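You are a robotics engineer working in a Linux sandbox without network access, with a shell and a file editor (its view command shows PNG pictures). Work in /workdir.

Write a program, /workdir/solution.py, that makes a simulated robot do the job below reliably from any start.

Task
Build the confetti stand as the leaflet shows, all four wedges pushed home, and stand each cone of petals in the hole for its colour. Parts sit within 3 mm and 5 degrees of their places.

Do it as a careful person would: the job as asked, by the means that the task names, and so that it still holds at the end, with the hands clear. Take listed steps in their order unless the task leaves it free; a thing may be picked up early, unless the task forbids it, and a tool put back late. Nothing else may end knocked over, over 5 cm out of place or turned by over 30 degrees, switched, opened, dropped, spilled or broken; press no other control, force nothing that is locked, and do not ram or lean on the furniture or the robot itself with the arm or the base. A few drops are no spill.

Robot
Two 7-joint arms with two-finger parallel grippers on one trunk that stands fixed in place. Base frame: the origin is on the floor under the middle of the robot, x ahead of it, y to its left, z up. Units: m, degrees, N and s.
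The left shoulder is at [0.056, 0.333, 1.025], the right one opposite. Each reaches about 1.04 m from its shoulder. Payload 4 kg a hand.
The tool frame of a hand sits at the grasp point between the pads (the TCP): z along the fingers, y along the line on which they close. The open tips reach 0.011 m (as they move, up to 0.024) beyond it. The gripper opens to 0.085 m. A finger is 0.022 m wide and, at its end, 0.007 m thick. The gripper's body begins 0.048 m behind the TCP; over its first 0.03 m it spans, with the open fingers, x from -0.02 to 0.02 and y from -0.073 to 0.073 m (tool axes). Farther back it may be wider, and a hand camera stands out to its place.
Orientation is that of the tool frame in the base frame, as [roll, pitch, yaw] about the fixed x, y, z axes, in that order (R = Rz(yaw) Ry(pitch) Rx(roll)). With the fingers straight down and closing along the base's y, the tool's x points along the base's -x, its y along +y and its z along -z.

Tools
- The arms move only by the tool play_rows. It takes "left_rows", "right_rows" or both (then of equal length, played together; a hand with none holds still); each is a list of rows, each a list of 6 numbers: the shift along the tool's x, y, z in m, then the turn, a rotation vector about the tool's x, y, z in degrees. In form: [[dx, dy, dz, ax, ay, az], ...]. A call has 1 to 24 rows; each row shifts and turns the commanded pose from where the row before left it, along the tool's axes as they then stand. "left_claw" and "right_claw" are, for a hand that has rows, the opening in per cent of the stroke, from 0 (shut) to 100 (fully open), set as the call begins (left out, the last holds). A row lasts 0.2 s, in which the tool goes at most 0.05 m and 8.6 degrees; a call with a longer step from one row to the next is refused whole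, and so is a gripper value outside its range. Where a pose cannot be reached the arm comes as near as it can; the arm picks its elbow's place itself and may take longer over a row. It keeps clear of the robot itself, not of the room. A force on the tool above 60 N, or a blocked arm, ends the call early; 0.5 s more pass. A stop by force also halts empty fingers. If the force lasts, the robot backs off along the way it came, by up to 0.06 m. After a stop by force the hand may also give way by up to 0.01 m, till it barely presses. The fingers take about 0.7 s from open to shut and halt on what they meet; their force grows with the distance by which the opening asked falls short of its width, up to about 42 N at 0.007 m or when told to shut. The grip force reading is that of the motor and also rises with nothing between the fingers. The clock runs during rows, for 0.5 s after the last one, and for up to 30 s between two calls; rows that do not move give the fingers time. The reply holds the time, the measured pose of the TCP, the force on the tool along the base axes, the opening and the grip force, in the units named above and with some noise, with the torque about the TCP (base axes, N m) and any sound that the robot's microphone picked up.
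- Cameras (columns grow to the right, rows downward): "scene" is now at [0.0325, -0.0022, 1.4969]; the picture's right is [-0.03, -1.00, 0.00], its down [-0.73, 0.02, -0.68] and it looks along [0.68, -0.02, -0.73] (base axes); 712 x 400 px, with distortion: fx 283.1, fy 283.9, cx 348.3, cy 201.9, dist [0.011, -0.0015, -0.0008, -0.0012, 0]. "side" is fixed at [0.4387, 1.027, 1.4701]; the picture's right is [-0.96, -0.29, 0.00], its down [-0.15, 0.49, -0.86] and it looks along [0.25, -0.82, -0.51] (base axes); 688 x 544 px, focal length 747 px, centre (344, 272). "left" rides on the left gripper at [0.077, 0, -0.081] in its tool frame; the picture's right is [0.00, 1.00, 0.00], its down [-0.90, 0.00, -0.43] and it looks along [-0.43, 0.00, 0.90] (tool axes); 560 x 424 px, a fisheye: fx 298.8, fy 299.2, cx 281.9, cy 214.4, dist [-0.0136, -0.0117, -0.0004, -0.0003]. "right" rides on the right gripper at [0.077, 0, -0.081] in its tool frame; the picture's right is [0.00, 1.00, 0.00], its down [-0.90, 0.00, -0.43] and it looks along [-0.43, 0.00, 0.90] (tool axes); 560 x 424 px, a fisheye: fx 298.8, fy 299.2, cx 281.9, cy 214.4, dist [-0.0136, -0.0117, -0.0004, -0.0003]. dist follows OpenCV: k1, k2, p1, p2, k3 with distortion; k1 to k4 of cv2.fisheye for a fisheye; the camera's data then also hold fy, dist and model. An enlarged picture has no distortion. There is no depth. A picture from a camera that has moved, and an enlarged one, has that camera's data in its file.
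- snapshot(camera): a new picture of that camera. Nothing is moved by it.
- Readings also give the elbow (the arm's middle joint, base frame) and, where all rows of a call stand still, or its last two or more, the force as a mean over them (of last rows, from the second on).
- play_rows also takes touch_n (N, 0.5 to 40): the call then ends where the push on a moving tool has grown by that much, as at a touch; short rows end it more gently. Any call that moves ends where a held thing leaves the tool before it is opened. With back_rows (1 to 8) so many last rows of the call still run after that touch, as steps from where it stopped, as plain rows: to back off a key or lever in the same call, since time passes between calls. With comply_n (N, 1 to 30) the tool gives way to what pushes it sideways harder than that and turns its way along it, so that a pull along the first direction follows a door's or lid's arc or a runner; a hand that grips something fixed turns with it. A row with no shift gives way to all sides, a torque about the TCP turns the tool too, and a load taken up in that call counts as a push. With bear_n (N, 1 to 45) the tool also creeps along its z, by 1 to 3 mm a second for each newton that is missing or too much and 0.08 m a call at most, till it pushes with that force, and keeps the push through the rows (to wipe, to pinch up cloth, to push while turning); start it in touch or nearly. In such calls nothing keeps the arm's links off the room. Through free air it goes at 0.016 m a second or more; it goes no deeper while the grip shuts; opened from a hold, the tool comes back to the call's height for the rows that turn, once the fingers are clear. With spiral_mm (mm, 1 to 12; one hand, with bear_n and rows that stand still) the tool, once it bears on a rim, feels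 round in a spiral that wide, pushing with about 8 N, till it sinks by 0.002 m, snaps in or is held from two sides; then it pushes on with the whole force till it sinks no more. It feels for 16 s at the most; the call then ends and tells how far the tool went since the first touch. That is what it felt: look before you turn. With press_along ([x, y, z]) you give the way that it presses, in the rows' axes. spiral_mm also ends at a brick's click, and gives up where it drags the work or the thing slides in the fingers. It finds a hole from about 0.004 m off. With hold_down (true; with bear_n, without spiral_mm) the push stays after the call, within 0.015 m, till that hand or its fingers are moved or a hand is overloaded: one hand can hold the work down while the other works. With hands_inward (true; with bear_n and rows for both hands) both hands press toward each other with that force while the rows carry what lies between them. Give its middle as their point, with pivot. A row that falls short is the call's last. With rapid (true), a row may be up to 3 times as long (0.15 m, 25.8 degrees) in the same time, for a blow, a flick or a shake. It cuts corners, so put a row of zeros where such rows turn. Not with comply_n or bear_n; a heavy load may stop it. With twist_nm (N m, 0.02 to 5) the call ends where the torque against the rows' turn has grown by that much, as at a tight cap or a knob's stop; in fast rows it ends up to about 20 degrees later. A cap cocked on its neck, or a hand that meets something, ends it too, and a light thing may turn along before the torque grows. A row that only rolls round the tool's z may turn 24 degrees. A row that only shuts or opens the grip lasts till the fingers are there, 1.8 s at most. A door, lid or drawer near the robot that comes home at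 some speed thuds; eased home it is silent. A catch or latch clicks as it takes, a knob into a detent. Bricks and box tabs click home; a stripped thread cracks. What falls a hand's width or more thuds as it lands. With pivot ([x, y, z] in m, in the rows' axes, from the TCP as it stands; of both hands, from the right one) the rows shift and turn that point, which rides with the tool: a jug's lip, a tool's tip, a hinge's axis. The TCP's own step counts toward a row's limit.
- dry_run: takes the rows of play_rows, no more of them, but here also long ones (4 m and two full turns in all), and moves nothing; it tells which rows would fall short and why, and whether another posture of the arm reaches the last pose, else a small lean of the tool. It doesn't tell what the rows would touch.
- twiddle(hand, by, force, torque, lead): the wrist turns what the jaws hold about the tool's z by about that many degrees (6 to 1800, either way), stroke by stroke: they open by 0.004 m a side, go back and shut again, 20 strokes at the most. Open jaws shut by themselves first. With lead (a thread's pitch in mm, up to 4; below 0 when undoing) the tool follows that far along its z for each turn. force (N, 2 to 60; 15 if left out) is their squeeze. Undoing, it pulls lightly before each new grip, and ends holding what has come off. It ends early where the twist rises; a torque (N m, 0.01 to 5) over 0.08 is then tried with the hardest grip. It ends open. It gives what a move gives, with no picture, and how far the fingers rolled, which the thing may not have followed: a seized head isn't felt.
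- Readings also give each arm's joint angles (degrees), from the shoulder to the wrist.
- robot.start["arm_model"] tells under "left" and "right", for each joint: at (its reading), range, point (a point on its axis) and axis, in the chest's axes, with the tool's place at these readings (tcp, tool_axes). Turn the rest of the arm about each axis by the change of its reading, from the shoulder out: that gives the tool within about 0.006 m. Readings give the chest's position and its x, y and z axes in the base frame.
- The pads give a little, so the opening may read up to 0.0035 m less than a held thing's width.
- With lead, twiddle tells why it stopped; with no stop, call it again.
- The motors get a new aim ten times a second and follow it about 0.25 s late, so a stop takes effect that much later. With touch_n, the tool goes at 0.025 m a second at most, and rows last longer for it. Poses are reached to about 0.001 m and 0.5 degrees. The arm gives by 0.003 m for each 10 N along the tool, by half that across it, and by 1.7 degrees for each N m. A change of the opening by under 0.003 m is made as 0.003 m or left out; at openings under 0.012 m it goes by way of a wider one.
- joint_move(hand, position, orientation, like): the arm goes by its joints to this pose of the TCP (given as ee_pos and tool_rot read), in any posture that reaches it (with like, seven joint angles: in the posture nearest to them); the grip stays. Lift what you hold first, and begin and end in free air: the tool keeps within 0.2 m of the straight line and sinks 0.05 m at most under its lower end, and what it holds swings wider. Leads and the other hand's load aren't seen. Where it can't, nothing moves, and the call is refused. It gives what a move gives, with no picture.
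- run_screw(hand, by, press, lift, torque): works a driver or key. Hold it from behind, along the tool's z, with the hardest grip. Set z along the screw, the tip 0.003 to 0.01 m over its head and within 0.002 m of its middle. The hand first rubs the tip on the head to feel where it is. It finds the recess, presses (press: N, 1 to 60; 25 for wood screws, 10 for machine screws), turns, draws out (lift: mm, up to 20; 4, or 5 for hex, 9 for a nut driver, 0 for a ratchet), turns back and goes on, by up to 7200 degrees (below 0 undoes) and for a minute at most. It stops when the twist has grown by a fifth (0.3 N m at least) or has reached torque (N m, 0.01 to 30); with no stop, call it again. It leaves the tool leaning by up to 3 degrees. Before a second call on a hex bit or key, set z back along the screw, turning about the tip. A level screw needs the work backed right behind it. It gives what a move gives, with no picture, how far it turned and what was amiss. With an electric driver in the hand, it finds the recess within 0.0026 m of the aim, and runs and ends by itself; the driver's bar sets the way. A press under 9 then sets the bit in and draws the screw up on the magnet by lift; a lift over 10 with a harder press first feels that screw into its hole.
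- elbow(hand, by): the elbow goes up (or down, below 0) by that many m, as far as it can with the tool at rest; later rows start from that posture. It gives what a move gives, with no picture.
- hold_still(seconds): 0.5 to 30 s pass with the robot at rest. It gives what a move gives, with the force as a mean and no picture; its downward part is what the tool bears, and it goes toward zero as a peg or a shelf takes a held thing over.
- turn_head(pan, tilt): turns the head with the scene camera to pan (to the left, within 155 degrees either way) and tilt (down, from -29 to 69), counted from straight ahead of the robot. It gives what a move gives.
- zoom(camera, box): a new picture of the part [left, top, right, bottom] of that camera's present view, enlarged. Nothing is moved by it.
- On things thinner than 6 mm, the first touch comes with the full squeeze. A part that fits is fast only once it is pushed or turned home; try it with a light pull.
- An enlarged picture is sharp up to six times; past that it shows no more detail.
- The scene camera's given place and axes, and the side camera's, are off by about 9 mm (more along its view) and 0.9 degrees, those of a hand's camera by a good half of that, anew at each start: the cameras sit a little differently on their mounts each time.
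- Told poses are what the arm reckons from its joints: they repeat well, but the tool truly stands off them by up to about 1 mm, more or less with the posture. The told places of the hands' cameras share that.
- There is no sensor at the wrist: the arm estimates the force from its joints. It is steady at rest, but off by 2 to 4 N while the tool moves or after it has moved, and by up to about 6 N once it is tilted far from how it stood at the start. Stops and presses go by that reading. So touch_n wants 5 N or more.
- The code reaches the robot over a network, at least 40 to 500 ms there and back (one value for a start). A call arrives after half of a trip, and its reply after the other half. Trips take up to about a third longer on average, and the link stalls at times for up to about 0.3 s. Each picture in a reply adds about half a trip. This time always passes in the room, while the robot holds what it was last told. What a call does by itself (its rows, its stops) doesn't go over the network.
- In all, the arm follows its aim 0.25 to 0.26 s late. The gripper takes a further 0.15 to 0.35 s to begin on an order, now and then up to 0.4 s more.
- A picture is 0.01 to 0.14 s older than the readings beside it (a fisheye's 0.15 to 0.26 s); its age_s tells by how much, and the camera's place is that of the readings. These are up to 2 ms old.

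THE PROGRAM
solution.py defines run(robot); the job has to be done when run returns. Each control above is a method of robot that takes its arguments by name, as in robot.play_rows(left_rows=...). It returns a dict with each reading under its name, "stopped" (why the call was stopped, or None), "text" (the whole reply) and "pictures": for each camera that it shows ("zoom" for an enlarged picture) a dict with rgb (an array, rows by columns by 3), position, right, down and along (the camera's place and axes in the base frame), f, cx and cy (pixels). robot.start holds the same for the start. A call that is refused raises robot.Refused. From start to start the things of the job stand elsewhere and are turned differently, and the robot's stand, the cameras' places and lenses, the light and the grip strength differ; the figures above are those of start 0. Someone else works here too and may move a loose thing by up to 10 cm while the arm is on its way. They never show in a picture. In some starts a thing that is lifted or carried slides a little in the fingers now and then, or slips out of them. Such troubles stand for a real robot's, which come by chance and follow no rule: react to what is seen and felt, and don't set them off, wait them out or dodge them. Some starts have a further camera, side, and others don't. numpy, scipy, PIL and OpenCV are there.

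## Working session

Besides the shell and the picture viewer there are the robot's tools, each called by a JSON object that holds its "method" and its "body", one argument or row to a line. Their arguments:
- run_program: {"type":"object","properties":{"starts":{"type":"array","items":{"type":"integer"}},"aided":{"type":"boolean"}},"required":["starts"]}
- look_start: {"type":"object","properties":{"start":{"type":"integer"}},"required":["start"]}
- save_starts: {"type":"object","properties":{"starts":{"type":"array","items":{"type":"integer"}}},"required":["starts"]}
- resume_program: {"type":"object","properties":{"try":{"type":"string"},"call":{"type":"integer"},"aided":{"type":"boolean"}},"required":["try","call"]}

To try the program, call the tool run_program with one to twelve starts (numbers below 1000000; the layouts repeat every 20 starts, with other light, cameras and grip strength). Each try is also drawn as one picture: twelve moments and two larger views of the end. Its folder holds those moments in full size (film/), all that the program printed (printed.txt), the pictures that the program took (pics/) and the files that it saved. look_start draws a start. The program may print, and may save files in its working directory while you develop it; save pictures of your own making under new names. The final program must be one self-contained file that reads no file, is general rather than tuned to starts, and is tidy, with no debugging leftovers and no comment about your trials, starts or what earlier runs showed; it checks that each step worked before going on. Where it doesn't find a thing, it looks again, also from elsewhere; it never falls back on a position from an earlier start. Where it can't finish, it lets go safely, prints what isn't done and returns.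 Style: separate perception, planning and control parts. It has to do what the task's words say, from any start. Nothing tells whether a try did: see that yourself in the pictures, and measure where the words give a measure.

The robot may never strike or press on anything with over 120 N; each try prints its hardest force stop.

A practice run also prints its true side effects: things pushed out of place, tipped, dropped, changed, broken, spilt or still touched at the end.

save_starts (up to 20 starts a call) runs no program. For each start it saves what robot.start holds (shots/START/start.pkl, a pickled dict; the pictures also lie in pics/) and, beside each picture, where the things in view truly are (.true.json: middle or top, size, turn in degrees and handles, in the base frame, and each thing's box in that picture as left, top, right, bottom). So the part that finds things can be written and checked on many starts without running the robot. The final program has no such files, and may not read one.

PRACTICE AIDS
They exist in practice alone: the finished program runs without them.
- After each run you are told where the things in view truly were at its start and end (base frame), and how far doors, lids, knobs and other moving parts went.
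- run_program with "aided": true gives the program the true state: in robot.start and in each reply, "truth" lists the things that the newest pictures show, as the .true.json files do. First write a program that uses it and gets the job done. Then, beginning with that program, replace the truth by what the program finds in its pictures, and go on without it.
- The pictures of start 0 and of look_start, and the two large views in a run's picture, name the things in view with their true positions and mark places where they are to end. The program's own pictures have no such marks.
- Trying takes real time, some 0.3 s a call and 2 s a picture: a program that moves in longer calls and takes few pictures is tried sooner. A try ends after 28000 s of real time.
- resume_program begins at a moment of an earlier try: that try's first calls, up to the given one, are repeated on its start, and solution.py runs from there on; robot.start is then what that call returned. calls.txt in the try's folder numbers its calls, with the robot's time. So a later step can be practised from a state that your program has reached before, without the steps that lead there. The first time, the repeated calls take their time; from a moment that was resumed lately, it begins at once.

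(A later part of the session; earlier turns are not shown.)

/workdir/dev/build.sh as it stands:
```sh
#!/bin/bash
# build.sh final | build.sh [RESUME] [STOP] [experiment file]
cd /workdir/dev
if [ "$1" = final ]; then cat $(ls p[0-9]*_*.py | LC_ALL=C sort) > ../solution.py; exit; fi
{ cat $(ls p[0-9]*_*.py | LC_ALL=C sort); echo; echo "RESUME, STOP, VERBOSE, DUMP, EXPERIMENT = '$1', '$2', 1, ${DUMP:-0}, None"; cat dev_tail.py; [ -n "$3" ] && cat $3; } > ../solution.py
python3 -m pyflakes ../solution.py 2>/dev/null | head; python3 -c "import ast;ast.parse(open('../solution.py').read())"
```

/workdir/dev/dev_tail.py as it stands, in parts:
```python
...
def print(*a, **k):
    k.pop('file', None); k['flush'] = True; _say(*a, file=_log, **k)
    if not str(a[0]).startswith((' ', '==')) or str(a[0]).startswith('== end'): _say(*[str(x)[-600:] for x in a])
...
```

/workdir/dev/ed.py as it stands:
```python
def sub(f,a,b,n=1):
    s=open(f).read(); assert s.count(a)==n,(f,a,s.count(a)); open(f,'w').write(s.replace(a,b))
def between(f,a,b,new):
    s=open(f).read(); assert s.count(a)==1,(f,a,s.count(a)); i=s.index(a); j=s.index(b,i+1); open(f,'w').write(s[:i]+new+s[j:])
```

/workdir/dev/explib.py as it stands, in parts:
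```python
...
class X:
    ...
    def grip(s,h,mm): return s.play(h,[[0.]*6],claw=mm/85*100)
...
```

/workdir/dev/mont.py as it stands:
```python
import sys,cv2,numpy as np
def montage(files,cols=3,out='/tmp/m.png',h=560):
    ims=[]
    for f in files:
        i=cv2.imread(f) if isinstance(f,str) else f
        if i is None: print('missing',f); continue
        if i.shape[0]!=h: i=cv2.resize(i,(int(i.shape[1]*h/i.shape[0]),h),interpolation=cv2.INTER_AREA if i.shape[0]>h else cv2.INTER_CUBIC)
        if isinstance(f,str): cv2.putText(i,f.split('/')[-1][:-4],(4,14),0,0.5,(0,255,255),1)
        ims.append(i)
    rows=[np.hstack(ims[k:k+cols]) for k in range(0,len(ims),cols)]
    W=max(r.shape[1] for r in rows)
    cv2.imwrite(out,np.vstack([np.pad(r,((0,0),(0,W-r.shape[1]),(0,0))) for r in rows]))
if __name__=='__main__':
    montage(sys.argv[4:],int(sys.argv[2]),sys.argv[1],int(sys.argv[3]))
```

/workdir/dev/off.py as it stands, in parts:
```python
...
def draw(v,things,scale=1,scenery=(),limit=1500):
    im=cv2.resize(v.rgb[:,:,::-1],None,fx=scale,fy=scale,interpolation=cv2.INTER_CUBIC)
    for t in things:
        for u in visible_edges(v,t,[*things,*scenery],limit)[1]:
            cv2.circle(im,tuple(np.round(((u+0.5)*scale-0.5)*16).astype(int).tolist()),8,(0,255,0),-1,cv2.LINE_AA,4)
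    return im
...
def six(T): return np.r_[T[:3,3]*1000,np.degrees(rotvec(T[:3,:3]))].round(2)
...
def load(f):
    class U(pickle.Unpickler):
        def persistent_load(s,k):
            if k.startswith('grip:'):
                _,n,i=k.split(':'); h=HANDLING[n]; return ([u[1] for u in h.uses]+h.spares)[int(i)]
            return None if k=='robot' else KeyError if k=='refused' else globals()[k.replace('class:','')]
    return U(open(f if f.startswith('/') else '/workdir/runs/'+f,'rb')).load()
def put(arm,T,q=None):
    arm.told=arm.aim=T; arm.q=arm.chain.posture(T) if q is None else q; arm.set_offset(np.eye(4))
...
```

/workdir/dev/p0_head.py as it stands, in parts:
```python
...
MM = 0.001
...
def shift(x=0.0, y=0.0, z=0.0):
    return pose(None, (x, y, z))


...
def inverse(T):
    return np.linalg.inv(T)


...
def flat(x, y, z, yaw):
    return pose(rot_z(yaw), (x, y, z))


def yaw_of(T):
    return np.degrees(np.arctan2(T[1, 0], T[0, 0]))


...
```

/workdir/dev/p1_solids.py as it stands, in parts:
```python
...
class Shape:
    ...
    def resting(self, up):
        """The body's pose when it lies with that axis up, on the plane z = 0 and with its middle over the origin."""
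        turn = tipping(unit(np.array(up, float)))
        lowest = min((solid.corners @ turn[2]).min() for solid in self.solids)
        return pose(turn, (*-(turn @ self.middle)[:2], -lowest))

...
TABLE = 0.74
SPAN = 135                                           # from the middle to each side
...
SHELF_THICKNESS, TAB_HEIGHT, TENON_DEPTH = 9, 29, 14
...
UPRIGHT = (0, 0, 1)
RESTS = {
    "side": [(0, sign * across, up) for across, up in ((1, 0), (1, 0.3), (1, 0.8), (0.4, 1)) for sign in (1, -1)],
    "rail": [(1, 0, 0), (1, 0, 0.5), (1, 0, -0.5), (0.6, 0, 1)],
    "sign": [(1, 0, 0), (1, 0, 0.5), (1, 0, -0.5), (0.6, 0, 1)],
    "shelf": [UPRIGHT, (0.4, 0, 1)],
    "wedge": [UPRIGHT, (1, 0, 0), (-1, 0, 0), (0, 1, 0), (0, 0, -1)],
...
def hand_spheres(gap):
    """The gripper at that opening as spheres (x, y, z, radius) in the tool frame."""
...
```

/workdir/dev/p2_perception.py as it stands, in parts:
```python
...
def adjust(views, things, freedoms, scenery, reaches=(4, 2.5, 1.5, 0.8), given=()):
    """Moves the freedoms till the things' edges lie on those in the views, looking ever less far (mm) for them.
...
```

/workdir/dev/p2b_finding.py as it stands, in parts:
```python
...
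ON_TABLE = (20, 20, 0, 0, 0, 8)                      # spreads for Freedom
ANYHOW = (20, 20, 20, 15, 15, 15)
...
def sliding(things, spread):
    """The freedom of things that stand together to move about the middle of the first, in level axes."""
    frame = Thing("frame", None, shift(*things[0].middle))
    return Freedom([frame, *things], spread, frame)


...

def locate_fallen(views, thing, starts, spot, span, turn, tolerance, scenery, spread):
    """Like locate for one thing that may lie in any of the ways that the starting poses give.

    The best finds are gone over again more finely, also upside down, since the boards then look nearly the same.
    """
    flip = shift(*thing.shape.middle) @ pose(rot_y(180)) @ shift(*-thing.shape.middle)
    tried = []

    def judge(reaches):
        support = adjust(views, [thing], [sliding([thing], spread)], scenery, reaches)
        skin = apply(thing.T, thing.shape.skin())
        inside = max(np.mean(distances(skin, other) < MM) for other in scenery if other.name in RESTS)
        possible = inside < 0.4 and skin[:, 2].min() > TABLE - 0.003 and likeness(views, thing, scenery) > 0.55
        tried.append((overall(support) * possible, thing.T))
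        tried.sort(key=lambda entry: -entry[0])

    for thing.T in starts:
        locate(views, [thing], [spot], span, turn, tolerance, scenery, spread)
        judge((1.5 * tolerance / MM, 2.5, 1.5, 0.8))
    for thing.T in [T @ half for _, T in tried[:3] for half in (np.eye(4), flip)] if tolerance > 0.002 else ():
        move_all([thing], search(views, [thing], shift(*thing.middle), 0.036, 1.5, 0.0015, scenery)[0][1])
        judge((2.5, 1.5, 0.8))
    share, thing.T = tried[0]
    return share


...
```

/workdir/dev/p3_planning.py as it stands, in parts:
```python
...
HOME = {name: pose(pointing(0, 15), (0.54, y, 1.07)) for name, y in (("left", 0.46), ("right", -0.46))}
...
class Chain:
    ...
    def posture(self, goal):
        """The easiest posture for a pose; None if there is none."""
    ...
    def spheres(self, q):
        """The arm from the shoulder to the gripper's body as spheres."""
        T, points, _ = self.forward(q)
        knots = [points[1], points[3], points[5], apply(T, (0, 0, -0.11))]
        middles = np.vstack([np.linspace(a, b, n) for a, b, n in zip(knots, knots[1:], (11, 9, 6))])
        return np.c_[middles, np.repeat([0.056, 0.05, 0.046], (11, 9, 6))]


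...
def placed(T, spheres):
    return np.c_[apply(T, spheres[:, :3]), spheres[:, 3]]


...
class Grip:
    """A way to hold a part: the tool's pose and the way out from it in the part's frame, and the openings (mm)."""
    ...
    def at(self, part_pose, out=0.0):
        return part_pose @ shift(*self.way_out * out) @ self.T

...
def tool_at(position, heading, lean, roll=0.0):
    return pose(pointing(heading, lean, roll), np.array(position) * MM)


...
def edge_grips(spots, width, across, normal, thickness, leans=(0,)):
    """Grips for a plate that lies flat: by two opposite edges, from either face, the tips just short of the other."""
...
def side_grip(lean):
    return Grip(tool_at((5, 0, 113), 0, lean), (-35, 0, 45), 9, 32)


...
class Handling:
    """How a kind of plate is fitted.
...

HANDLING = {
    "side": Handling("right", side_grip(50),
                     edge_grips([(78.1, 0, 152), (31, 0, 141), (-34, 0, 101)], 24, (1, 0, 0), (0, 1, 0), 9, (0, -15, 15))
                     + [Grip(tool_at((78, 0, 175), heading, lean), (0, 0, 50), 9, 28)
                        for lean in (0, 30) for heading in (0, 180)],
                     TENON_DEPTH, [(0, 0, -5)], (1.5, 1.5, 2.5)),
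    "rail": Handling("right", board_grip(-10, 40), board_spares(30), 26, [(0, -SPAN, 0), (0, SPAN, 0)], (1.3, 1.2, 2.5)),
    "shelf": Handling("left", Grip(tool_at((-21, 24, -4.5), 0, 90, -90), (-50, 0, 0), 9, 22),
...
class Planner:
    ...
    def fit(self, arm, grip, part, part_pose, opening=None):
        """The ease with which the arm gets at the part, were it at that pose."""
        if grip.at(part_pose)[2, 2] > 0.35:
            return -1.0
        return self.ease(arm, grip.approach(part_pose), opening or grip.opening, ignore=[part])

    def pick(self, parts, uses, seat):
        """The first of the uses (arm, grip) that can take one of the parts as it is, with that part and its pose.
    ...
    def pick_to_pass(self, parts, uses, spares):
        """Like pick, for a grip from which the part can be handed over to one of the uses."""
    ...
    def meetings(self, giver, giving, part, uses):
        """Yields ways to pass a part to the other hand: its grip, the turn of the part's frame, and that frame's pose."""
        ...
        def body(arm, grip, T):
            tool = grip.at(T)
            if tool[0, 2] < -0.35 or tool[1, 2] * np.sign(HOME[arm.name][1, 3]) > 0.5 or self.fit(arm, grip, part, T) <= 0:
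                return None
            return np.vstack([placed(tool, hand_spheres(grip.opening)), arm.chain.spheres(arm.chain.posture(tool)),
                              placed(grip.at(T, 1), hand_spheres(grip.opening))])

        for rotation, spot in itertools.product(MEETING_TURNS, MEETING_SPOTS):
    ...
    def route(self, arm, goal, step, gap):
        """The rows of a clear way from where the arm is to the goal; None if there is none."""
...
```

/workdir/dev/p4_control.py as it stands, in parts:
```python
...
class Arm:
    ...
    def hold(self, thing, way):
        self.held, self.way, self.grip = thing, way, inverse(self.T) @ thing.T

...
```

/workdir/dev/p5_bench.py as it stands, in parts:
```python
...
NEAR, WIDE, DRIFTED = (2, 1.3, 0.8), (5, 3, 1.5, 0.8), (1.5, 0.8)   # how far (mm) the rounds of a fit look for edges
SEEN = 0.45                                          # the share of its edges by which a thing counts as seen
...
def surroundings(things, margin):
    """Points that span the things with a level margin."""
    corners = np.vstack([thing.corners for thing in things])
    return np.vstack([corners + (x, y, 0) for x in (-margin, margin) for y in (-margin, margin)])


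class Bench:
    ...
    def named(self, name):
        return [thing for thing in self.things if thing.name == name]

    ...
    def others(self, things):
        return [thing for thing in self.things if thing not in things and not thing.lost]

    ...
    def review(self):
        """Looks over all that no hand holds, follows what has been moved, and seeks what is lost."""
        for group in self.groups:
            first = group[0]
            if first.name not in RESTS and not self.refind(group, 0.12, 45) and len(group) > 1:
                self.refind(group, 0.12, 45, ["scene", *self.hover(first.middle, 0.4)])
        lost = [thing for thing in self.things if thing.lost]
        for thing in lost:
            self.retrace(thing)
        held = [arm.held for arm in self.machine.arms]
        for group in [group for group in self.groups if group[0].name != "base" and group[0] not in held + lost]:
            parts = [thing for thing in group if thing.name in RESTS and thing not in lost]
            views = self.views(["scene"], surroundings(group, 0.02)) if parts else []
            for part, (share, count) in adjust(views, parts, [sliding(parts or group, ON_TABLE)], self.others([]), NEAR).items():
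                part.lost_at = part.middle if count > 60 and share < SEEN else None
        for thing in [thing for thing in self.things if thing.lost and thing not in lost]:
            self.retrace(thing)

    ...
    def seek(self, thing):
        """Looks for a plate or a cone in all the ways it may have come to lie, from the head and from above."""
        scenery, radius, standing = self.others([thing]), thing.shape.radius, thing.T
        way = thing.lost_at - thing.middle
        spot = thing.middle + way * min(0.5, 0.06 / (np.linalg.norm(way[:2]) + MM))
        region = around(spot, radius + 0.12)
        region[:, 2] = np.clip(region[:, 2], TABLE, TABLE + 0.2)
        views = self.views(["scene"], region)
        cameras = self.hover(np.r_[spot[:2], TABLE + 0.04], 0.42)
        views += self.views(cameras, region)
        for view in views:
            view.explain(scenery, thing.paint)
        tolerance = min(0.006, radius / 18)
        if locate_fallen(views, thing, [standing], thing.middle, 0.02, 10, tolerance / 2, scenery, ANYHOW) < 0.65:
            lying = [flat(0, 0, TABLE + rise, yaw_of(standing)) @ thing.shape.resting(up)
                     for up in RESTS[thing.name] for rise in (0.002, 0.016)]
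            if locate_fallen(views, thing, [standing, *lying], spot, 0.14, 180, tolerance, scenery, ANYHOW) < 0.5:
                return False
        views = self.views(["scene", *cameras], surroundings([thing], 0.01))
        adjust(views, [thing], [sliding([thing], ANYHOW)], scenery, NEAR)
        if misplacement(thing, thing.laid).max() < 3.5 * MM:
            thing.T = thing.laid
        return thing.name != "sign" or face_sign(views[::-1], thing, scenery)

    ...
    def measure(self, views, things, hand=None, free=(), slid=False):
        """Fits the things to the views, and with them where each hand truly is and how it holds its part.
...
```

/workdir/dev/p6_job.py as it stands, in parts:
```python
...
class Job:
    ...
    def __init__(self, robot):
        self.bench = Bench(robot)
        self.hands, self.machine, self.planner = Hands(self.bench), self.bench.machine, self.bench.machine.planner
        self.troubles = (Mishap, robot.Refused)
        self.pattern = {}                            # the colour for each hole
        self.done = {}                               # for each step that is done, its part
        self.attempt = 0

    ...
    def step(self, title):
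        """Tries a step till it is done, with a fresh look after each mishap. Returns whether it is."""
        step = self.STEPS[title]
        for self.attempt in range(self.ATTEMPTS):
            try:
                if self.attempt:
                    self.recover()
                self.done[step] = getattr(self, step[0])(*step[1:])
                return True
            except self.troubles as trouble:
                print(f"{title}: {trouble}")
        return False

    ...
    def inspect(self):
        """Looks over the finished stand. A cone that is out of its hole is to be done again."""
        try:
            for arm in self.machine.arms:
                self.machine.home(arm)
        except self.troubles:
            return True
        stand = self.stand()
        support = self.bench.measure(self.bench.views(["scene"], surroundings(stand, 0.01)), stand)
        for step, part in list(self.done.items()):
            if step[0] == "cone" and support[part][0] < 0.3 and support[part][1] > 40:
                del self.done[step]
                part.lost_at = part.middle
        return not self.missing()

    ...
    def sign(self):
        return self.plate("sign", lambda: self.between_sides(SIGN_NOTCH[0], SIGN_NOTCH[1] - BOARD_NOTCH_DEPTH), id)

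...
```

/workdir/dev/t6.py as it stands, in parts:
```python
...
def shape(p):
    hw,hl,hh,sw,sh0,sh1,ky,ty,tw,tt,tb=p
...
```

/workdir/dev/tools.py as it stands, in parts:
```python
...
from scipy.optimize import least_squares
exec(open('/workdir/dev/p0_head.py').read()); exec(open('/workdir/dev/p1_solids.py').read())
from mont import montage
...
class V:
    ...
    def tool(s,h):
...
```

```bash
cd /workdir/dev; cat > t21.py <<'E'
from off import *
extra=edge_grips([(-79,0,18)],36,(0,0,1),(0,1,0),9,(0,-15,15))
sp=edge_grips([(78.1, 0, 152), (31, 0, 141), (-34, 0, 101)], 24, (1, 0, 0), (0, 1, 0), 9, (0, -15, 15,-30,30))+extra
for s in (1,3,7,9,10,12):
    job=load(sorted(glob.glob(f'/workdir/runs/023_start{s}/end*.pkl'))[0]); m=job.machine; P=m.planner; b=job.bench
    for a in m.arms: a.way=a.held=None; put(a,HOME[a.name])
    part=[t for t in b.named('side') if t not in job.done.values()][0]; part.lost_at=None
    seat=job.done['survey',].T@shift(y=-SPAN*MM)
    print('start',s,six(part.T))
    for arm in m.arms:
        for k,g in enumerate(sp):
            f=P.fit(arm,g,part,part.T)
            if f>-0.002:
                print('  ',arm.name,k,(g.T[:3,3]*1000).round(),g.T[:3,2].round(2),g.T[:3,0].round(1),round(f*1000,1),'seat',round(1000*P.fit(arm,g,part,seat),1),round(1000*P.fit(arm,g,part,shift(z=.046)@seat),1))
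E
time python3 t21.py
```

```text
start 1 [ 771.21 -161.73  767.05  -89.94   -4.18    4.11]
   left 44 [-34. -22. 113.] [ 0.    0.87 -0.5 ] [0.  0.5 0.9] 3.4 seat -1000.0 -1000.0
   left 57 [-34. -22. 113.] [ 0.    0.87 -0.5 ] [ 0.  -0.5 -0.9] 3.4 seat -1000.0 -1000.0
   right 8 [-34. -20. 101.] [0. 1. 0.] [0. 0. 1.] 2.2 seat -1000.0 -1000.0
   right 9 [-34. -20. 101.] [0. 1. 0.] [ 0.  0. -1.] 2.2 seat -1000.0 -1000.0
   right 21 [-34. -22.  95.] [0.   0.97 0.26] [ 0.   0.3 -1. ] 3.0 seat -1000.0 -1000.0
   right 32 [-34. -22.  95.] [0.   0.97 0.26] [ 0.  -0.3  1. ] 3.0 seat -1000.0 -1000.0
   right 45 [-34. -22.  89.] [0.   0.87 0.5 ] [ 0.   0.5 -0.9] 3.4 seat -1000.0 -1000.0
   right 56 [-34. -22.  89.] [0.   0.87 0.5 ] [ 0.  -0.5  0.9] 3.4 seat -1000.0 -1000.0
   right 60 [-79. -19.  18.] [0. 1. 0.] [-1.  0.  0.] 1.5 seat -1000.0 -1000.0
   right 61 [-79. -19.  18.] [0. 1. 0.] [1. 0. 0.] 4.0 seat -1000.0 -1000.0
   right 64 [-85. -21.  18.] [0.26 0.97 0.  ] [-1.   0.3  0. ] 1.9 seat -45.8 -18.7
   right 69 [-85. -21.  18.] [0.26 0.97 0.  ] [ 1.  -0.3  0. ] 4.0 seat -45.6 -18.7
start 3 [ 728.47 -171.7   767.68  -89.91   -4.8     5.35]
   left 20 [-34. -22. 107.] [ 0.    0.97 -0.26] [0.  0.3 1. ] 2.9 seat -1000.0 -1000.0
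   left 33 [-34. -22. 107.] [ 0.    0.97 -0.26] [ 0.  -0.3 -1. ] 3.8 seat -1000.0 -1000.0
   left 44 [-34. -22. 113.] [ 0.    0.87 -0.5 ] [0.  0.5 0.9] 4.0 seat -1000.0 -1000.0
   left 53 [ 31. -22. 153.] [ 0.    0.87 -0.5 ] [ 0.  -0.5 -0.9] 3.8 seat -1000.0 -1000.0
   left 57 [-34. -22. 113.] [ 0.    0.87 -0.5 ] [ 0.  -0.5 -0.9] 4.0 seat -1000.0 -1000.0
   left 64 [-85. -21.  18.] [0.26 0.97 0.  ] [-1.   0.3  0. ] 2.2 seat -1000.0 -1000.0
   left 69 [-85. -21.  18.] [0.26 0.97 0.  ] [ 1.  -0.3  0. ] 3.7 seat -1000.0 -1000.0
   right 8 [-34. -20. 101.] [0. 1. 0.] [0. 0. 1.] 3.0 seat -1000.0 -1000.0
   right 9 [-34. -20. 101.] [0. 1. 0.] [ 0.  0. -1.] 3.0 seat -1000.0 -1000.0
   right 20 [-34. -22. 107.] [ 0.    0.97 -0.26] [0.  0.3 1. ] 3.8 seat -1000.0 -1000.0
   right 21 [-34. -22.  95.] [0.   0.97 0.26] [ 0.   0.3 -1. ] 3.8 seat -1000.0 -1000.0
   right 32 [-34. -22.  95.] [0.   0.97 0.26] [ 0.  -0.3  1. ] 3.8 seat -1000.0 -1000.0
   right 33 [-34. -22. 107.] [ 0.    0.97 -0.26] [ 0.  -0.3 -1. ] 3.7 seat -1000.0 -1000.0
   right 41 [ 31. -22. 129.] [0.   0.87 0.5 ] [ 0.   0.5 -0.9] 3.8 seat -1000.0 -1000.0
   right 45 [-34. -22.  89.] [0.   0.87 0.5 ] [ 0.   0.5 -0.9] 4.0 seat -1000.0 -1000.0
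   right 52 [ 31. -22. 129.] [0.   0.87 0.5 ] [ 0.  -0.5  0.9] 3.8 seat -1000.0 -1000.0
   right 56 [-34. -22.  89.] [0.   0.87 0.5 ] [ 0.  -0.5  0.9] 4.0 seat -1000.0 -1000.0
   right 60 [-79. -19.  18.] [0. 1. 0.] [-1.  0.  0.] -0.0 seat -1000.0 -18.8
   right 61 [-79. -19.  18.] [0. 1. 0.] [1. 0. 0.] 2.9 seat -1000.0 -22.0
   right 64 [-85. -21.  18.] [0.26 0.97 0.  ] [-1.   0.3  0. ] 1.4 seat -47.9 -17.9
   right 65 [-73. -21.  18.] [-0.26  0.97  0.  ] [1.  0.3 0. ] 4.0 seat -1000.0 -1000.0
   right 68 [-73. -21.  18.] [-0.26  0.97  0.  ] [-1.  -0.3  0. ] 1.4 seat -1000.0 -1000.0
   right 69 [-85. -21.  18.] [0.26 0.97 0.  ] [ 1.  -0.3  0. ] 3.7 seat -47.9 -18.2
start 7 [ 777.69 -205.81  766.97  -90.08    1.9    -1.98]
   right 21 [-34. -22.  95.] [0.   0.97 0.26] [ 0.   0.3 -1. ] 2.8 seat -1000.0 -24.9
   right 32 [-34. -22.  95.] [0.   0.97 0.26] [ 0.  -0.3  1. ] 2.8 seat -1000.0 -25.3
   right 45 [-34. -22.  89.] [0.   0.87 0.5 ] [ 0.   0.5 -0.9] 3.2 seat -1000.0 -1000.0
   right 56 [-34. -22.  89.] [0.   0.87 0.5 ] [ 0.  -0.5  0.9] 3.2 seat -1000.0 -1000.0
   right 60 [-79. -19.  18.] [0. 1. 0.] [-1.  0.  0.] 0.0 seat -43.6 -20.1
   right 61 [-79. -19.  18.] [0. 1. 0.] [1. 0. 0.] 2.7 seat -43.1 -19.9
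   right 64 [-85. -21.  18.] [0.26 0.97 0.  ] [-1.   0.3  0. ] 1.0 seat -50.4 -22.0
   right 69 [-85. -21.  18.] [0.26 0.97 0.  ] [ 1.  -0.3  0. ] 3.4 seat -50.4 -22.1
start 9 [ 810.85 -221.57  765.82  -90.11   -5.04    5.04]
   right 45 [-34. -22.  89.] [0.   0.87 0.5 ] [ 0.   0.5 -0.9] 2.0 seat -1000.0 -1000.0
   right 56 [-34. -22.  89.] [0.   0.87 0.5 ] [ 0.  -0.5  0.9] 2.0 seat -1000.0 -1000.0
   right 60 [-79. -19.  18.] [0. 1. 0.] [-1.  0.  0.] 1.7 seat -47.7 -18.7
   right 61 [-79. -19.  18.] [0. 1. 0.] [1. 0. 0.] 3.7 seat -47.0 -18.2
   right 64 [-85. -21.  18.] [0.26 0.97 0.  ] [-1.   0.3  0. ] 2.0 seat -47.4 -18.0
   right 69 [-85. -21.  18.] [0.26 0.97 0.  ] [ 1.  -0.3  0. ] 4.0 seat -47.4 -18.1
start 10 [ 803.39 -325.72  765.11  -87.09  -22.48   22.28]
   right 4 [ 31. -20. 141.] [0. 1. 0.] [0. 0. 1.] 2.4 seat -1000.0 -1000.0
   right 5 [ 31. -20. 141.] [0. 1. 0.] [ 0.  0. -1.] 2.4 seat -1000.0 -1000.0
   right 8 [-34. -20. 101.] [0. 1. 0.] [0. 0. 1.] 3.3 seat -1000.0 -1000.0
   right 9 [-34. -20. 101.] [0. 1. 0.] [ 0.  0. -1.] 3.3 seat -1000.0 -1000.0
   right 16 [ 31. -22. 147.] [ 0.    0.97 -0.26] [0.  0.3 1. ] 3.3 seat -1000.0 -1000.0
   right 20 [-34. -22. 107.] [ 0.    0.97 -0.26] [0.  0.3 1. ] 4.0 seat -1000.0 -1000.0
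   right 21 [-34. -22.  95.] [0.   0.97 0.26] [ 0.   0.3 -1. ] 4.0 seat -1000.0 -1000.0
   right 29 [ 31. -22. 147.] [ 0.    0.97 -0.26] [ 0.  -0.3 -1. ] 3.3 seat -1000.0 -1000.0
   right 32 [-34. -22.  95.] [0.   0.97 0.26] [ 0.  -0.3  1. ] 3.3 seat -1000.0 -1000.0
   right 33 [-34. -22. 107.] [ 0.    0.97 -0.26] [ 0.  -0.3 -1. ] 4.0 seat -1000.0 -1000.0
   right 40 [ 31. -22. 153.] [ 0.    0.87 -0.5 ] [0.  0.5 0.9] 3.7 seat -1000.0 -1000.0
   right 44 [-34. -22. 113.] [ 0.    0.87 -0.5 ] [0.  0.5 0.9] 4.0 seat -1000.0 -1000.0
   right 53 [ 31. -22. 153.] [ 0.    0.87 -0.5 ] [ 0.  -0.5 -0.9] 3.7 seat -1000.0 -1000.0
   right 57 [-34. -22. 113.] [ 0.    0.87 -0.5 ] [ 0.  -0.5 -0.9] 4.0 seat -1000.0 -1000.0
   right 60 [-79. -19.  18.] [0. 1. 0.] [-1.  0.  0.] 0.9 seat -1000.0 -1000.0
   right 61 [-79. -19.  18.] [0. 1. 0.] [1. 0. 0.] 3.0 seat -1000.0 -1000.0
   right 64 [-85. -21.  18.] [0.26 0.97 0.  ] [-1.   0.3  0. ] 2.5 seat -43.7 -17.8
   right 69 [-85. -21.  18.] [0.26 0.97 0.  ] [ 1.  -0.3  0. ] 3.7 seat -43.7 -17.8
start 12 [ 827.3  -207.54  766.81  -90.06    0.31   -0.36]
   right 60 [-79. -19.  18.] [0. 1. 0.] [-1.  0.  0.] 0.9 seat -46.2 -18.2
   right 61 [-79. -19.  18.] [0. 1. 0.] [1. 0. 0.] 2.6 seat -45.7 -17.8
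   right 64 [-85. -21.  18.] [0.26 0.97 0.  ] [-1.   0.3  0. ] 1.1 seat -45.4 -18.1
   right 69 [-85. -21.  18.] [0.26 0.97 0.  ] [ 1.  -0.3  0. ] 3.3 seat -45.2 -18.0
real	0m10.103s
user	0m9.977s
sys	0m0.109s
```

```bash
cd /workdir/dev; python3 - <<'E'
from ed import *
sub('p3_planning.py','''            if tool[0, 2] < -0.35 or tool[1, 2] * np.sign(HOME[arm.name][1, 3]) > 0.5 or self.fit(arm, grip, part, T) <= 0:
                return None
            return np.vstack([placed(tool, hand_spheres(grip.opening)), arm.chain.spheres(arm.chain.posture(tool)),
                              placed(grip.at(T, 1), hand_spheres(grip.opening))])
''','''            outward = tool[1, 2] * np.sign(HOME[arm.name][1, 3])
            if tool[0, 2] < -0.35 or outward > 0.5 or self.fit(arm, grip, part, T) <= 0:
                return None
            q, hand = arm.chain.posture(tool), hand_spheres(grip.opening)
            return q if q is None else np.vstack([placed(tool, hand), placed(grip.at(T, 1), hand), arm.chain.spheres(q)])
''')
E
cat > t22.py <<'E'
from off import *
sp=edge_grips([(-81,0,18)],36,(0,0,1),(0,1,0),9,(0,-15))+edge_grips([(-34, 0, 101),(31, 0, 141),(78.1, 0, 152)], 24, (1, 0, 0), (0, 1, 0), 9, (0,))
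job=load(sorted(glob.glob(f'/workdir/runs/023_start1/end*.pkl'))[0]); m=job.machine; P=m.planner; b=job.bench
for a in m.arms: a.way=a.held=None; put(a,HOME[a.name])
part=[t for t in b.named('side') if t not in job.done.values()][0]; part.lost_at=None
uses=[(getattr(m,n),g) for n,g in HANDLING['side'].uses]
for arm in m.arms[::-1]:
    for k,g in enumerate(sp):
        t=time.time(); r=next(P.meetings(arm,g,part,uses),None)
        print('  ',arm.name,k,(g.T[:3,3]*1000).round(),g.T[:3,2].round(2),g.T[:3,0].round(1),r and six(r[2]),round(time.time()-t,1),flush=True)
E
time python3 t22.py
```

```text
   right 0 [-81. -19.  18.] [0. 1. 0.] [-1.  0.  0.] [670.    0.  881.5   0.    0.    0. ] 0.1
   right 1 [-81. -19.  18.] [0. 1. 0.] [1. 0. 0.] [670.    0.  881.5   0.    0.    0. ] 0.0
   right 2 [-81.  19.  18.] [ 0. -1.  0.] [1. 0. 0.] [580.   -60.46 939.54 -35.18  35.18  84.92] 1.6
   right 3 [-81.  19.  18.] [ 0. -1.  0.] [-1.  0.  0.] [580.   -60.46 939.54 -35.18  35.18  84.92] 1.6
   right 4 [-87. -21.  18.] [0.26 0.97 0.  ] [-1.   0.3  0. ] [670.    0.  881.5   0.    0.    0. ] 0.0
   right 5 [-75. -21.  18.] [-0.26  0.97  0.  ] [1.  0.3 0. ] [670.    0.  881.5   0.    0.    0. ] 0.0
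   right 6 [-75.  21.  18.] [-0.26 -0.97  0.  ] [ 1.  -0.3  0. ] [580.   -60.46 939.54 -35.18  35.18  84.92] 1.5
   right 7 [-87.  21.  18.] [ 0.26 -0.97  0.  ] [-1.  -0.3  0. ] [682.52 -72.98 924.25 -58.22  24.12  58.22] 0.9
   right 8 [-34. -20. 101.] [0. 1. 0.] [0. 0. 1.] None 2.9
   right 9 [-34. -20. 101.] [0. 1. 0.] [ 0.  0. -1.] None 3.0
   right 10 [-34.  20. 101.] [ 0. -1.  0.] [ 0.  0. -1.] None 2.4
   right 11 [-34.  20. 101.] [ 0. -1.  0.] [0. 0. 1.] None 2.6
   right 12 [ 31. -20. 141.] [0. 1. 0.] [0. 0. 1.] None 3.0
   right 13 [ 31. -20. 141.] [0. 1. 0.] [ 0.  0. -1.] None 3.0
   right 14 [ 31.  20. 141.] [ 0. -1.  0.] [ 0.  0. -1.] None 2.7
   right 15 [ 31.  20. 141.] [ 0. -1.  0.] [0. 0. 1.] None 2.6
   right 16 [ 78. -20. 152.] [0. 1. 0.] [0. 0. 1.] [670.    0.  881.5   0.    0.    0. ] 0.0
   right 17 [ 78. -20. 152.] [0. 1. 0.] [ 0.  0. -1.] [670.    0.  881.5   0.    0.    0. ] 0.0
   right 18 [ 78.  20. 152.] [ 0. -1.  0.] [ 0.  0. -1.] [ 640.46   60.46 1000.     84.92  -35.18  -35.18] 1.4
   right 19 [ 78.  20. 152.] [ 0. -1.  0.] [0. 0. 1.] [ 640.46   60.46 1000.     84.92  -35.18  -35.18] 1.4
   left 0 [-81. -19.  18.] [0. 1. 0.] [-1.  0.  0.] [580.    60.46 939.54  35.18  35.18 -84.92] 1.2
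   left 1 [-81. -19.  18.] [0. 1. 0.] [1. 0. 0.] [580.    60.46 939.54  35.18  35.18 -84.92] 1.2
   left 2 [-81.  19.  18.] [ 0. -1.  0.] [1. 0. 0.] [580.    0.  914.5   0.    0.    0. ] 0.1
   left 3 [-81.  19.  18.] [ 0. -1.  0.] [-1.  0.  0.] [580.    0.  914.5   0.    0.    0. ] 0.1
   left 4 [-87. -21.  18.] [0.26 0.97 0.  ] [-1.   0.3  0. ] [682.52  72.98 924.25  58.22  24.12 -58.22] 0.9
   left 5 [-75. -21.  18.] [-0.26  0.97  0.  ] [1.  0.3 0. ] [580.    60.46 939.54  35.18  35.18 -84.92] 1.2
   left 6 [-75.  21.  18.] [-0.26 -0.97  0.  ] [ 1.  -0.3  0. ] [580.    0.  914.5   0.    0.    0. ] 0.1
   left 7 [-87.  21.  18.] [ 0.26 -0.97  0.  ] [-1.  -0.3  0. ] [670.    0.  881.5   0.    0.    0. ] 0.0
   left 8 [-34. -20. 101.] [0. 1. 0.] [0. 0. 1.] None 2.6
   left 9 [-34. -20. 101.] [0. 1. 0.] [ 0.  0. -1.] None 2.5
   left 10 [-34.  20. 101.] [ 0. -1.  0.] [ 0.  0. -1.] None 3.1
   left 11 [-34.  20. 101.] [ 0. -1.  0.] [0. 0. 1.] None 3.0
   left 12 [ 31. -20. 141.] [0. 1. 0.] [0. 0. 1.] None 2.6
   left 13 [ 31. -20. 141.] [0. 1. 0.] [ 0.  0. -1.] None 2.6
   left 14 [ 31.  20. 141.] [ 0. -1.  0.] [ 0.  0. -1.] None 3.1
   left 15 [ 31.  20. 141.] [ 0. -1.  0.] [0. 0. 1.] None 2.9
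   left 16 [ 78. -20. 152.] [0. 1. 0.] [0. 0. 1.] [580.    60.46 939.54  35.18  35.18 -84.92] 1.2
   left 17 [ 78. -20. 152.] [0. 1. 0.] [ 0.  0. -1.] [580.    60.46 939.54  35.18  35.18 -84.92] 1.3
   left 18 [ 78.  20. 152.] [ 0. -1.  0.] [ 0.  0. -1.] [670.    0.  881.5   0.    0.    0. ] 0.0
   left 19 [ 78.  20. 152.] [ 0. -1.  0.] [0. 0. 1.] [670.    0.  881.5   0.    0.    0. ] 0.1
real	1m1.668s
user	1m1.178s
sys	0m0.323s
```

```bash
cd /workdir/dev; python3 - <<'E'
from ed import *
between('p3_planning.py','HANDLING = {','    "rail": Handling(','''SIDE_SPARES = [*edge_grips([(-81, 0, 18)], 36, (0, 0, 1), (0, 1, 0), 9, (0, -15, 15)),
               *edge_grips([(78.1, 0, 152)], 24, (1, 0, 0), (0, 1, 0), 9, (0, -15, 15, -30, 30)),
               *(Grip(tool_at((78, 0, 175), heading, lean), (0, 0, 50), 9, 28)
                 for lean in (0, 30) for heading in (0, 180))]

HANDLING = {
    "side": Handling("right", side_grip(50), SIDE_SPARES, TENON_DEPTH, [(0, 0, -5)], (1.5, 1.5, 2.5)),
''')
sub('p1_solids.py','''    "side": [(0, sign * across, up) for across, up in ((1, 0), (1, 0.3), (1, 0.8), (0.4, 1)) for sign in (1, -1)],
''','''    "side": [(0, -1, 0), (0, 1, 0), UPRIGHT, *((0, way, up) for up in (0.3, 0.8, 2.5) for way in (1, -1))],
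''')
sub('p2b_finding.py','''        judge((1.5 * tolerance / MM, 2.5, 1.5, 0.8))
''','''        judge((1.5 * tolerance / MM, 2.5, 1.5, 0.8))
        if tried[0][0] > enough:
            break
''')
sub('p2b_finding.py','def locate_fallen(views, thing, starts, spot, span, turn, tolerance, scenery, spread):','def locate_fallen(views, thing, starts, spot, span, turn, tolerance, scenery, spread, enough=1.0):')
sub('p2b_finding.py','''in any of the ways that the starting poses give.
''','''in any of the ways that the starting poses give, till a share is enough.
''')
between('p5_bench.py','''            lying = [flat(0, 0, TABLE + rise''','''        views = self.views(["scene", *cameras], surr''','''            starts = [flat(0, 0, TABLE + rise, yaw_of(standing)) @ thing.shape.resting(up)
                      for up in RESTS[thing.name] for rise in (0.002, 0.018)] + [standing]
            if locate_fallen(views, thing, starts, spot, 0.14, 180, tolerance, scenery, ANYHOW, 0.76) < 0.5:
                return False
''')
between('p5_bench.py','''            views = self.views(["scene"], surroundings(group, 0.02)) if parts''','''        for thing in [thing for thing in self.things if thing.lost and''','''            if parts:
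                views = self.views(["scene"], surroundings(group, 0.02))
                support = adjust(views, parts, [sliding(parts, ON_TABLE)], self.others([]), NEAR)
                for part, (share, count) in support.items():
                    part.lost_at = part.middle if count > 60 and share < SEEN else None
''')
sub('p6_job.py','''        self.troubles = (Mishap, robot.Refused)
''','')
sub('p6_job.py','except self.troubles as trouble','except Exception as trouble',2)
sub('p6_job.py','''        except self.troubles:
            return True
        stand = self.stand()
        support = self.bench.measure(self.bench.views(["scene"], surroundings(stand, 0.01)), stand)
''','''            stand = self.stand()
            support = self.bench.measure(self.bench.views(["scene"], surroundings(stand, 0.01)), stand)
        except Exception as trouble:
            print(f"the last look: {trouble}")
            return True
''')
sub('dev_tail.py',"""    k.pop('file', None);""","""    import sys
    if sys.exc_info()[0] not in (None, Mishap) and not str(a[0]).startswith(' '): _say('UNEXPECTED', traceback.format_exc()[-1500:], file=_log); _say('UNEXPECTED')
    k.pop('file', None);""")
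E
cat > t23.py <<'E'
from off import *
for s in (1,3,7,9,10,12):
    job=load(sorted(glob.glob(f'/workdir/runs/023_start{s}/end*.pkl'))[0]); m=job.machine; P=m.planner; b=job.bench
    for a in m.arms: a.way=a.held=None; put(a,HOME[a.name])
    part=[t for t in b.named('side') if t not in job.done.values()][0]; part.lost_at=None
    seat=job.done['survey',].T@shift(y=-SPAN*MM); h=HANDLING['side']; uses=[(getattr(m,n),g) for n,g in h.uses]
    t=time.time(); c=P.pick([part],uses,seat) or P.pick_to_pass([part],uses,h.spares); print(s,c and (c[0].name,six(c[1].T),P.fit(c[0],c[1],part,part.T)),round(time.time()-t,1),[round(1000*P.fit(a,g,part,seat),1) for a,g in uses])
    if not c: continue
    arm,g=c[:2]; put(arm,shift(z=.032)@g.at(part.T)); part.T=shift(z=.032)@part.T; arm.hold(part,g); arm.gap=g.width
    for taking,turn,T in itertools.islice(P.meetings(arm,g,part,uses),6):
        r=P.route(arm,T@inverse(arm.grip@turn),.032,arm.gap); print('    ',six(T),r and len(r))
        if r: break
E
sed -i 's/return (\[u\[1\] for u in h.uses\]+h.spares)\[int(i)\]/L=[u[1] for u in h.uses]+h.spares; return L[min(int(i),len(L)-1)]/' off.py; time python3 t23.py
```

```text
1 ('right', array([-81.  , -19.17,  18.  ,   0.  , 127.28, 127.28]), np.float64(0.0015064623988674296)) 0.5 [4.0, 4.0]
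     [670.    0.  881.5   0.    0.    0. ] 13
3 ('left', array([-86.87, -21.24,  18.  ,  15.7 , 119.27, 119.27]), np.float64(0.0022557371318008145)) 1.0 [4.0, 4.0]
     [682.52  72.98 924.25  58.22  24.12 -58.22] 57
7 ('right', array([-81.  , -19.17,  18.  , -90.  ,  -0.  ,  -0.  ]), np.float64(0.0026590730724013775)) 0.5 [4.0, 4.0]
     [670.    0.  881.5   0.    0.    0. ] 13
9 ('right', array([-81.  , -19.17,  18.  ,   0.  , 127.28, 127.28]), np.float64(0.001684241488558771)) 0.5 [4.0, 4.0]
     [670.    0.  881.5   0.    0.    0. ] 13
10 ('right', array([-81.  , -19.17,  18.  , -90.  ,  -0.  ,  -0.  ]), np.float64(0.0029941208547632123)) 0.5 [4.0, 4.0]
     [670.    0.  881.5   0.    0.    0. ] 14
12 ('right', array([-81.  , -19.17,  18.  , -90.  ,  -0.  ,  -0.  ]), np.float64(0.002585315823021631)) 0.5 [4.0, 4.0]
     [670.    0.  881.5   0.    0.    0. ] 13
real	0m8.170s
user	0m8.213s
sys	0m0.108s
```

```bash
cd /workdir/dev; ls ../runs/023_start14/f*.pkl | head -3; cat > t19.py <<'E'
from off import *
import off
ims=[]
for f in sys.argv[1:]:
    views,thing,starts,a=load(f); spot,span,turn,tol,scenery,spread=a[:6]
    standing=starts[0] if len(a)==6 else starts[-1]; tolerance=min(0.006,thing.shape.radius/18)
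    t=time.time(); thing.T=standing
    s=locate_fallen(views,thing,[flat(0,0,TABLE+rise,yaw_of(standing))@thing.shape.resting(up) for up in RESTS[thing.name] for rise in (0.002,0.018)]+[standing],spot,0.14,180,tolerance,scenery,ANYHOW,0.76)
    print(f,round(s,2),six(thing.T),round(time.time()-t),flush=True)
    ims.append(np.hstack([cv2.resize(x,(x.shape[1]*400//x.shape[0],400)) for v in views for x in (draw(v,[thing],1,scenery),)]))
w=max(i.shape[1] for i in ims); cv2.imwrite('/tmp/a.jpg',np.vstack([np.pad(i,((0,0),(0,w-i.shape[1]),(0,0))) for i in ims]))
E
time python3 t19.py 023_start14/f0002.pkl 023_start1/f0002.pkl; grep FALLEN ../runs/023_start{14,1}/log.txt | head -20 | cut -c1-150; grep FALLEN ../runs/023_start1/log.txt | head -3
```

```text
../runs/023_start14/f0001.pkl
../runs/023_start14/f0002.pkl
../runs/023_start14/f0003.pkl
023_start14/f0002.pkl 0.68 [ 798.97 -136.27  776.26   -0.07    0.31   -0.85] 120
023_start1/f0002.pkl 0.85 [ 771.13 -161.94  766.84  -89.98   -4.17    4.09] 11
../runs/023_start14/log.txt:  FALLEN 1 side 0.21 [ 787.2 -245.5  931.2    1.1 -179.5   -1.8] ['scene', 'right'] (2s)
../runs/023_start14/log.txt:  FALLEN 2 side 0.45 [ 820.  -139.1  763.8   -0.1   -1.8   -0.5] ['scene', 'right'] (237s)
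../runs/023_start14/log.txt:  FALLEN 3 side 0.0 [ 789.4 -232.3  762.7    0.3   -0.5  -10.6] ['scene', 'right'] (4s)
../runs/023_start14/log.txt:  FALLEN 4 side 0.45 [ 819.8 -139.2  763.4   -0.    -1.5   -0.5] ['scene', 'right'] (268s)
../runs/023_start14/log.txt:  FALLEN 5 side 0.0 [ 803.  -240.4  759.5   -0.3    0.5   -6.8] ['scene', 'right'] (7s)
../runs/023_start14/log.txt:  FALLEN 6 side 0.48 [735.2 -38.1 866.  100.7  97.8  46.4] ['scene', 'right'] (306s)
../runs/023_start14/log.txt:  FALLEN 7 side 0.0 [ 804.  -236.2  763.2    1.     0.8   -3.7] ['scene', 'right'] (4s)
../runs/023_start14/log.txt:  FALLEN 8 side 0.45 [ 820.3 -139.3  763.6   -0.1   -1.7   -0.5] ['scene', 'right'] (203s)
../runs/023_start14/log.txt:  FALLEN 9 side 0.0 [ 796.3 -228.8  763.8   -0.4    0.8    2.4] ['scene', 'right'] (2s)
../runs/023_start14/log.txt:  FALLEN 10 side 0.43 [ 820.1 -139.2  763.4   -0.1   -1.5   -0.5] ['scene', 'right'] (157s)
../runs/023_start14/log.txt:  FALLEN 11 side 0.0 [ 830.  -237.7  757.1   -4.     1.4   -0.8] ['scene', 'right'] (1s)
../runs/023_start14/log.txt:  FALLEN 12 side 0.42 [ 861.8 -134.1  757.7    4.4    0.3  171.6] ['scene', 'right'] (107s)
../runs/023_start14/log.txt:  FALLEN 13 side 0.0 [ 803.8 -234.8  757.5    2.5    1.4   -3.6] ['scene', 'right'] (2s)
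../runs/023_start14/log.txt:  FALLEN 14 side 0.45 [709.2 -31.2 757.6 -67.9  75.6 -73.1] ['scene', 'right'] (107s)
../runs/023_start1/log.txt:  FALLEN 1 side 0.25 [ 747.7 -251.5  935.     5.5 -179.7   -0.1] ['scene', 'right'] (1s)
../runs/023_start1/log.txt:  FALLEN 2 side 0.84 [ 771.2 -161.9  766.8  -90.    -4.2    4.1] ['scene', 'right'] (226s)
../runs/023_start1/log.txt:  FALLEN 3 side 0.79 [ 771.  -161.9  767.3  -90.    -4.1    4.1] ['scene', 'right'] (6s)
../runs/023_start1/log.txt:  FALLEN 4 side 0.79 [ 771.1 -161.9  767.2  -90.    -4.2    4.1] ['scene', 'right'] (8s)
../runs/023_start1/log.txt:  FALLEN 5 side 0.79 [ 771.  -161.8  767.3  -90.    -4.1    4.1] ['scene', 'right'] (9s)
../runs/023_start1/log.txt:  FALLEN 6 side 0.79 [ 771.2 -161.8  767.1  -90.    -4.2    4.1] ['scene', 'right'] (5s)
  FALLEN 1 side 0.25 [ 747.7 -251.5  935.     5.5 -179.7   -0.1] ['scene', 'right'] (1s)
  FALLEN 2 side 0.84 [ 771.2 -161.9  766.8  -90.    -4.2    4.1] ['scene', 'right'] (226s)
  FALLEN 3 side 0.79 [ 771.  -161.9  767.3  -90.    -4.1    4.1] ['scene', 'right'] (6s)
real	2m12.190s
user	2m10.467s
sys	0m1.711s
```

```bash
cd /workdir/dev; grep -n "enough" p2b_finding.py; grep -n "except" p6_job.py; DUMP=1 ./build.sh; tail -3 ../solution.py; df -h /workdir | tail -1; du -sh ../runs
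```

```text
96:def locate_fallen(views, thing, starts, spot, span, turn, tolerance, scenery, spread, enough=1.0):
97:    """Like locate for one thing that may lie in any of the ways that the starting poses give, till a share is enough.
115:        if tried[0][0] > enough:
46:        except Mishap:
275:            except Exception as trouble:
302:            except Exception as trouble:
341:        except Exception as trouble:
    except Exception as e: print(' ' + traceback.format_exc()); print('FAILED', repr(e))
    print('  STATE', _state(job)); _dump(job, f'end{p.n:04d}.pkl'); _truth(job)
    print(f'== end t={p.t:.0f} calls={p.n} real={time.time() - _T0:.0f} left: {len(job.missing())}')
/dev/vda        252G   13G   69G  16% /
12G	../runs
```

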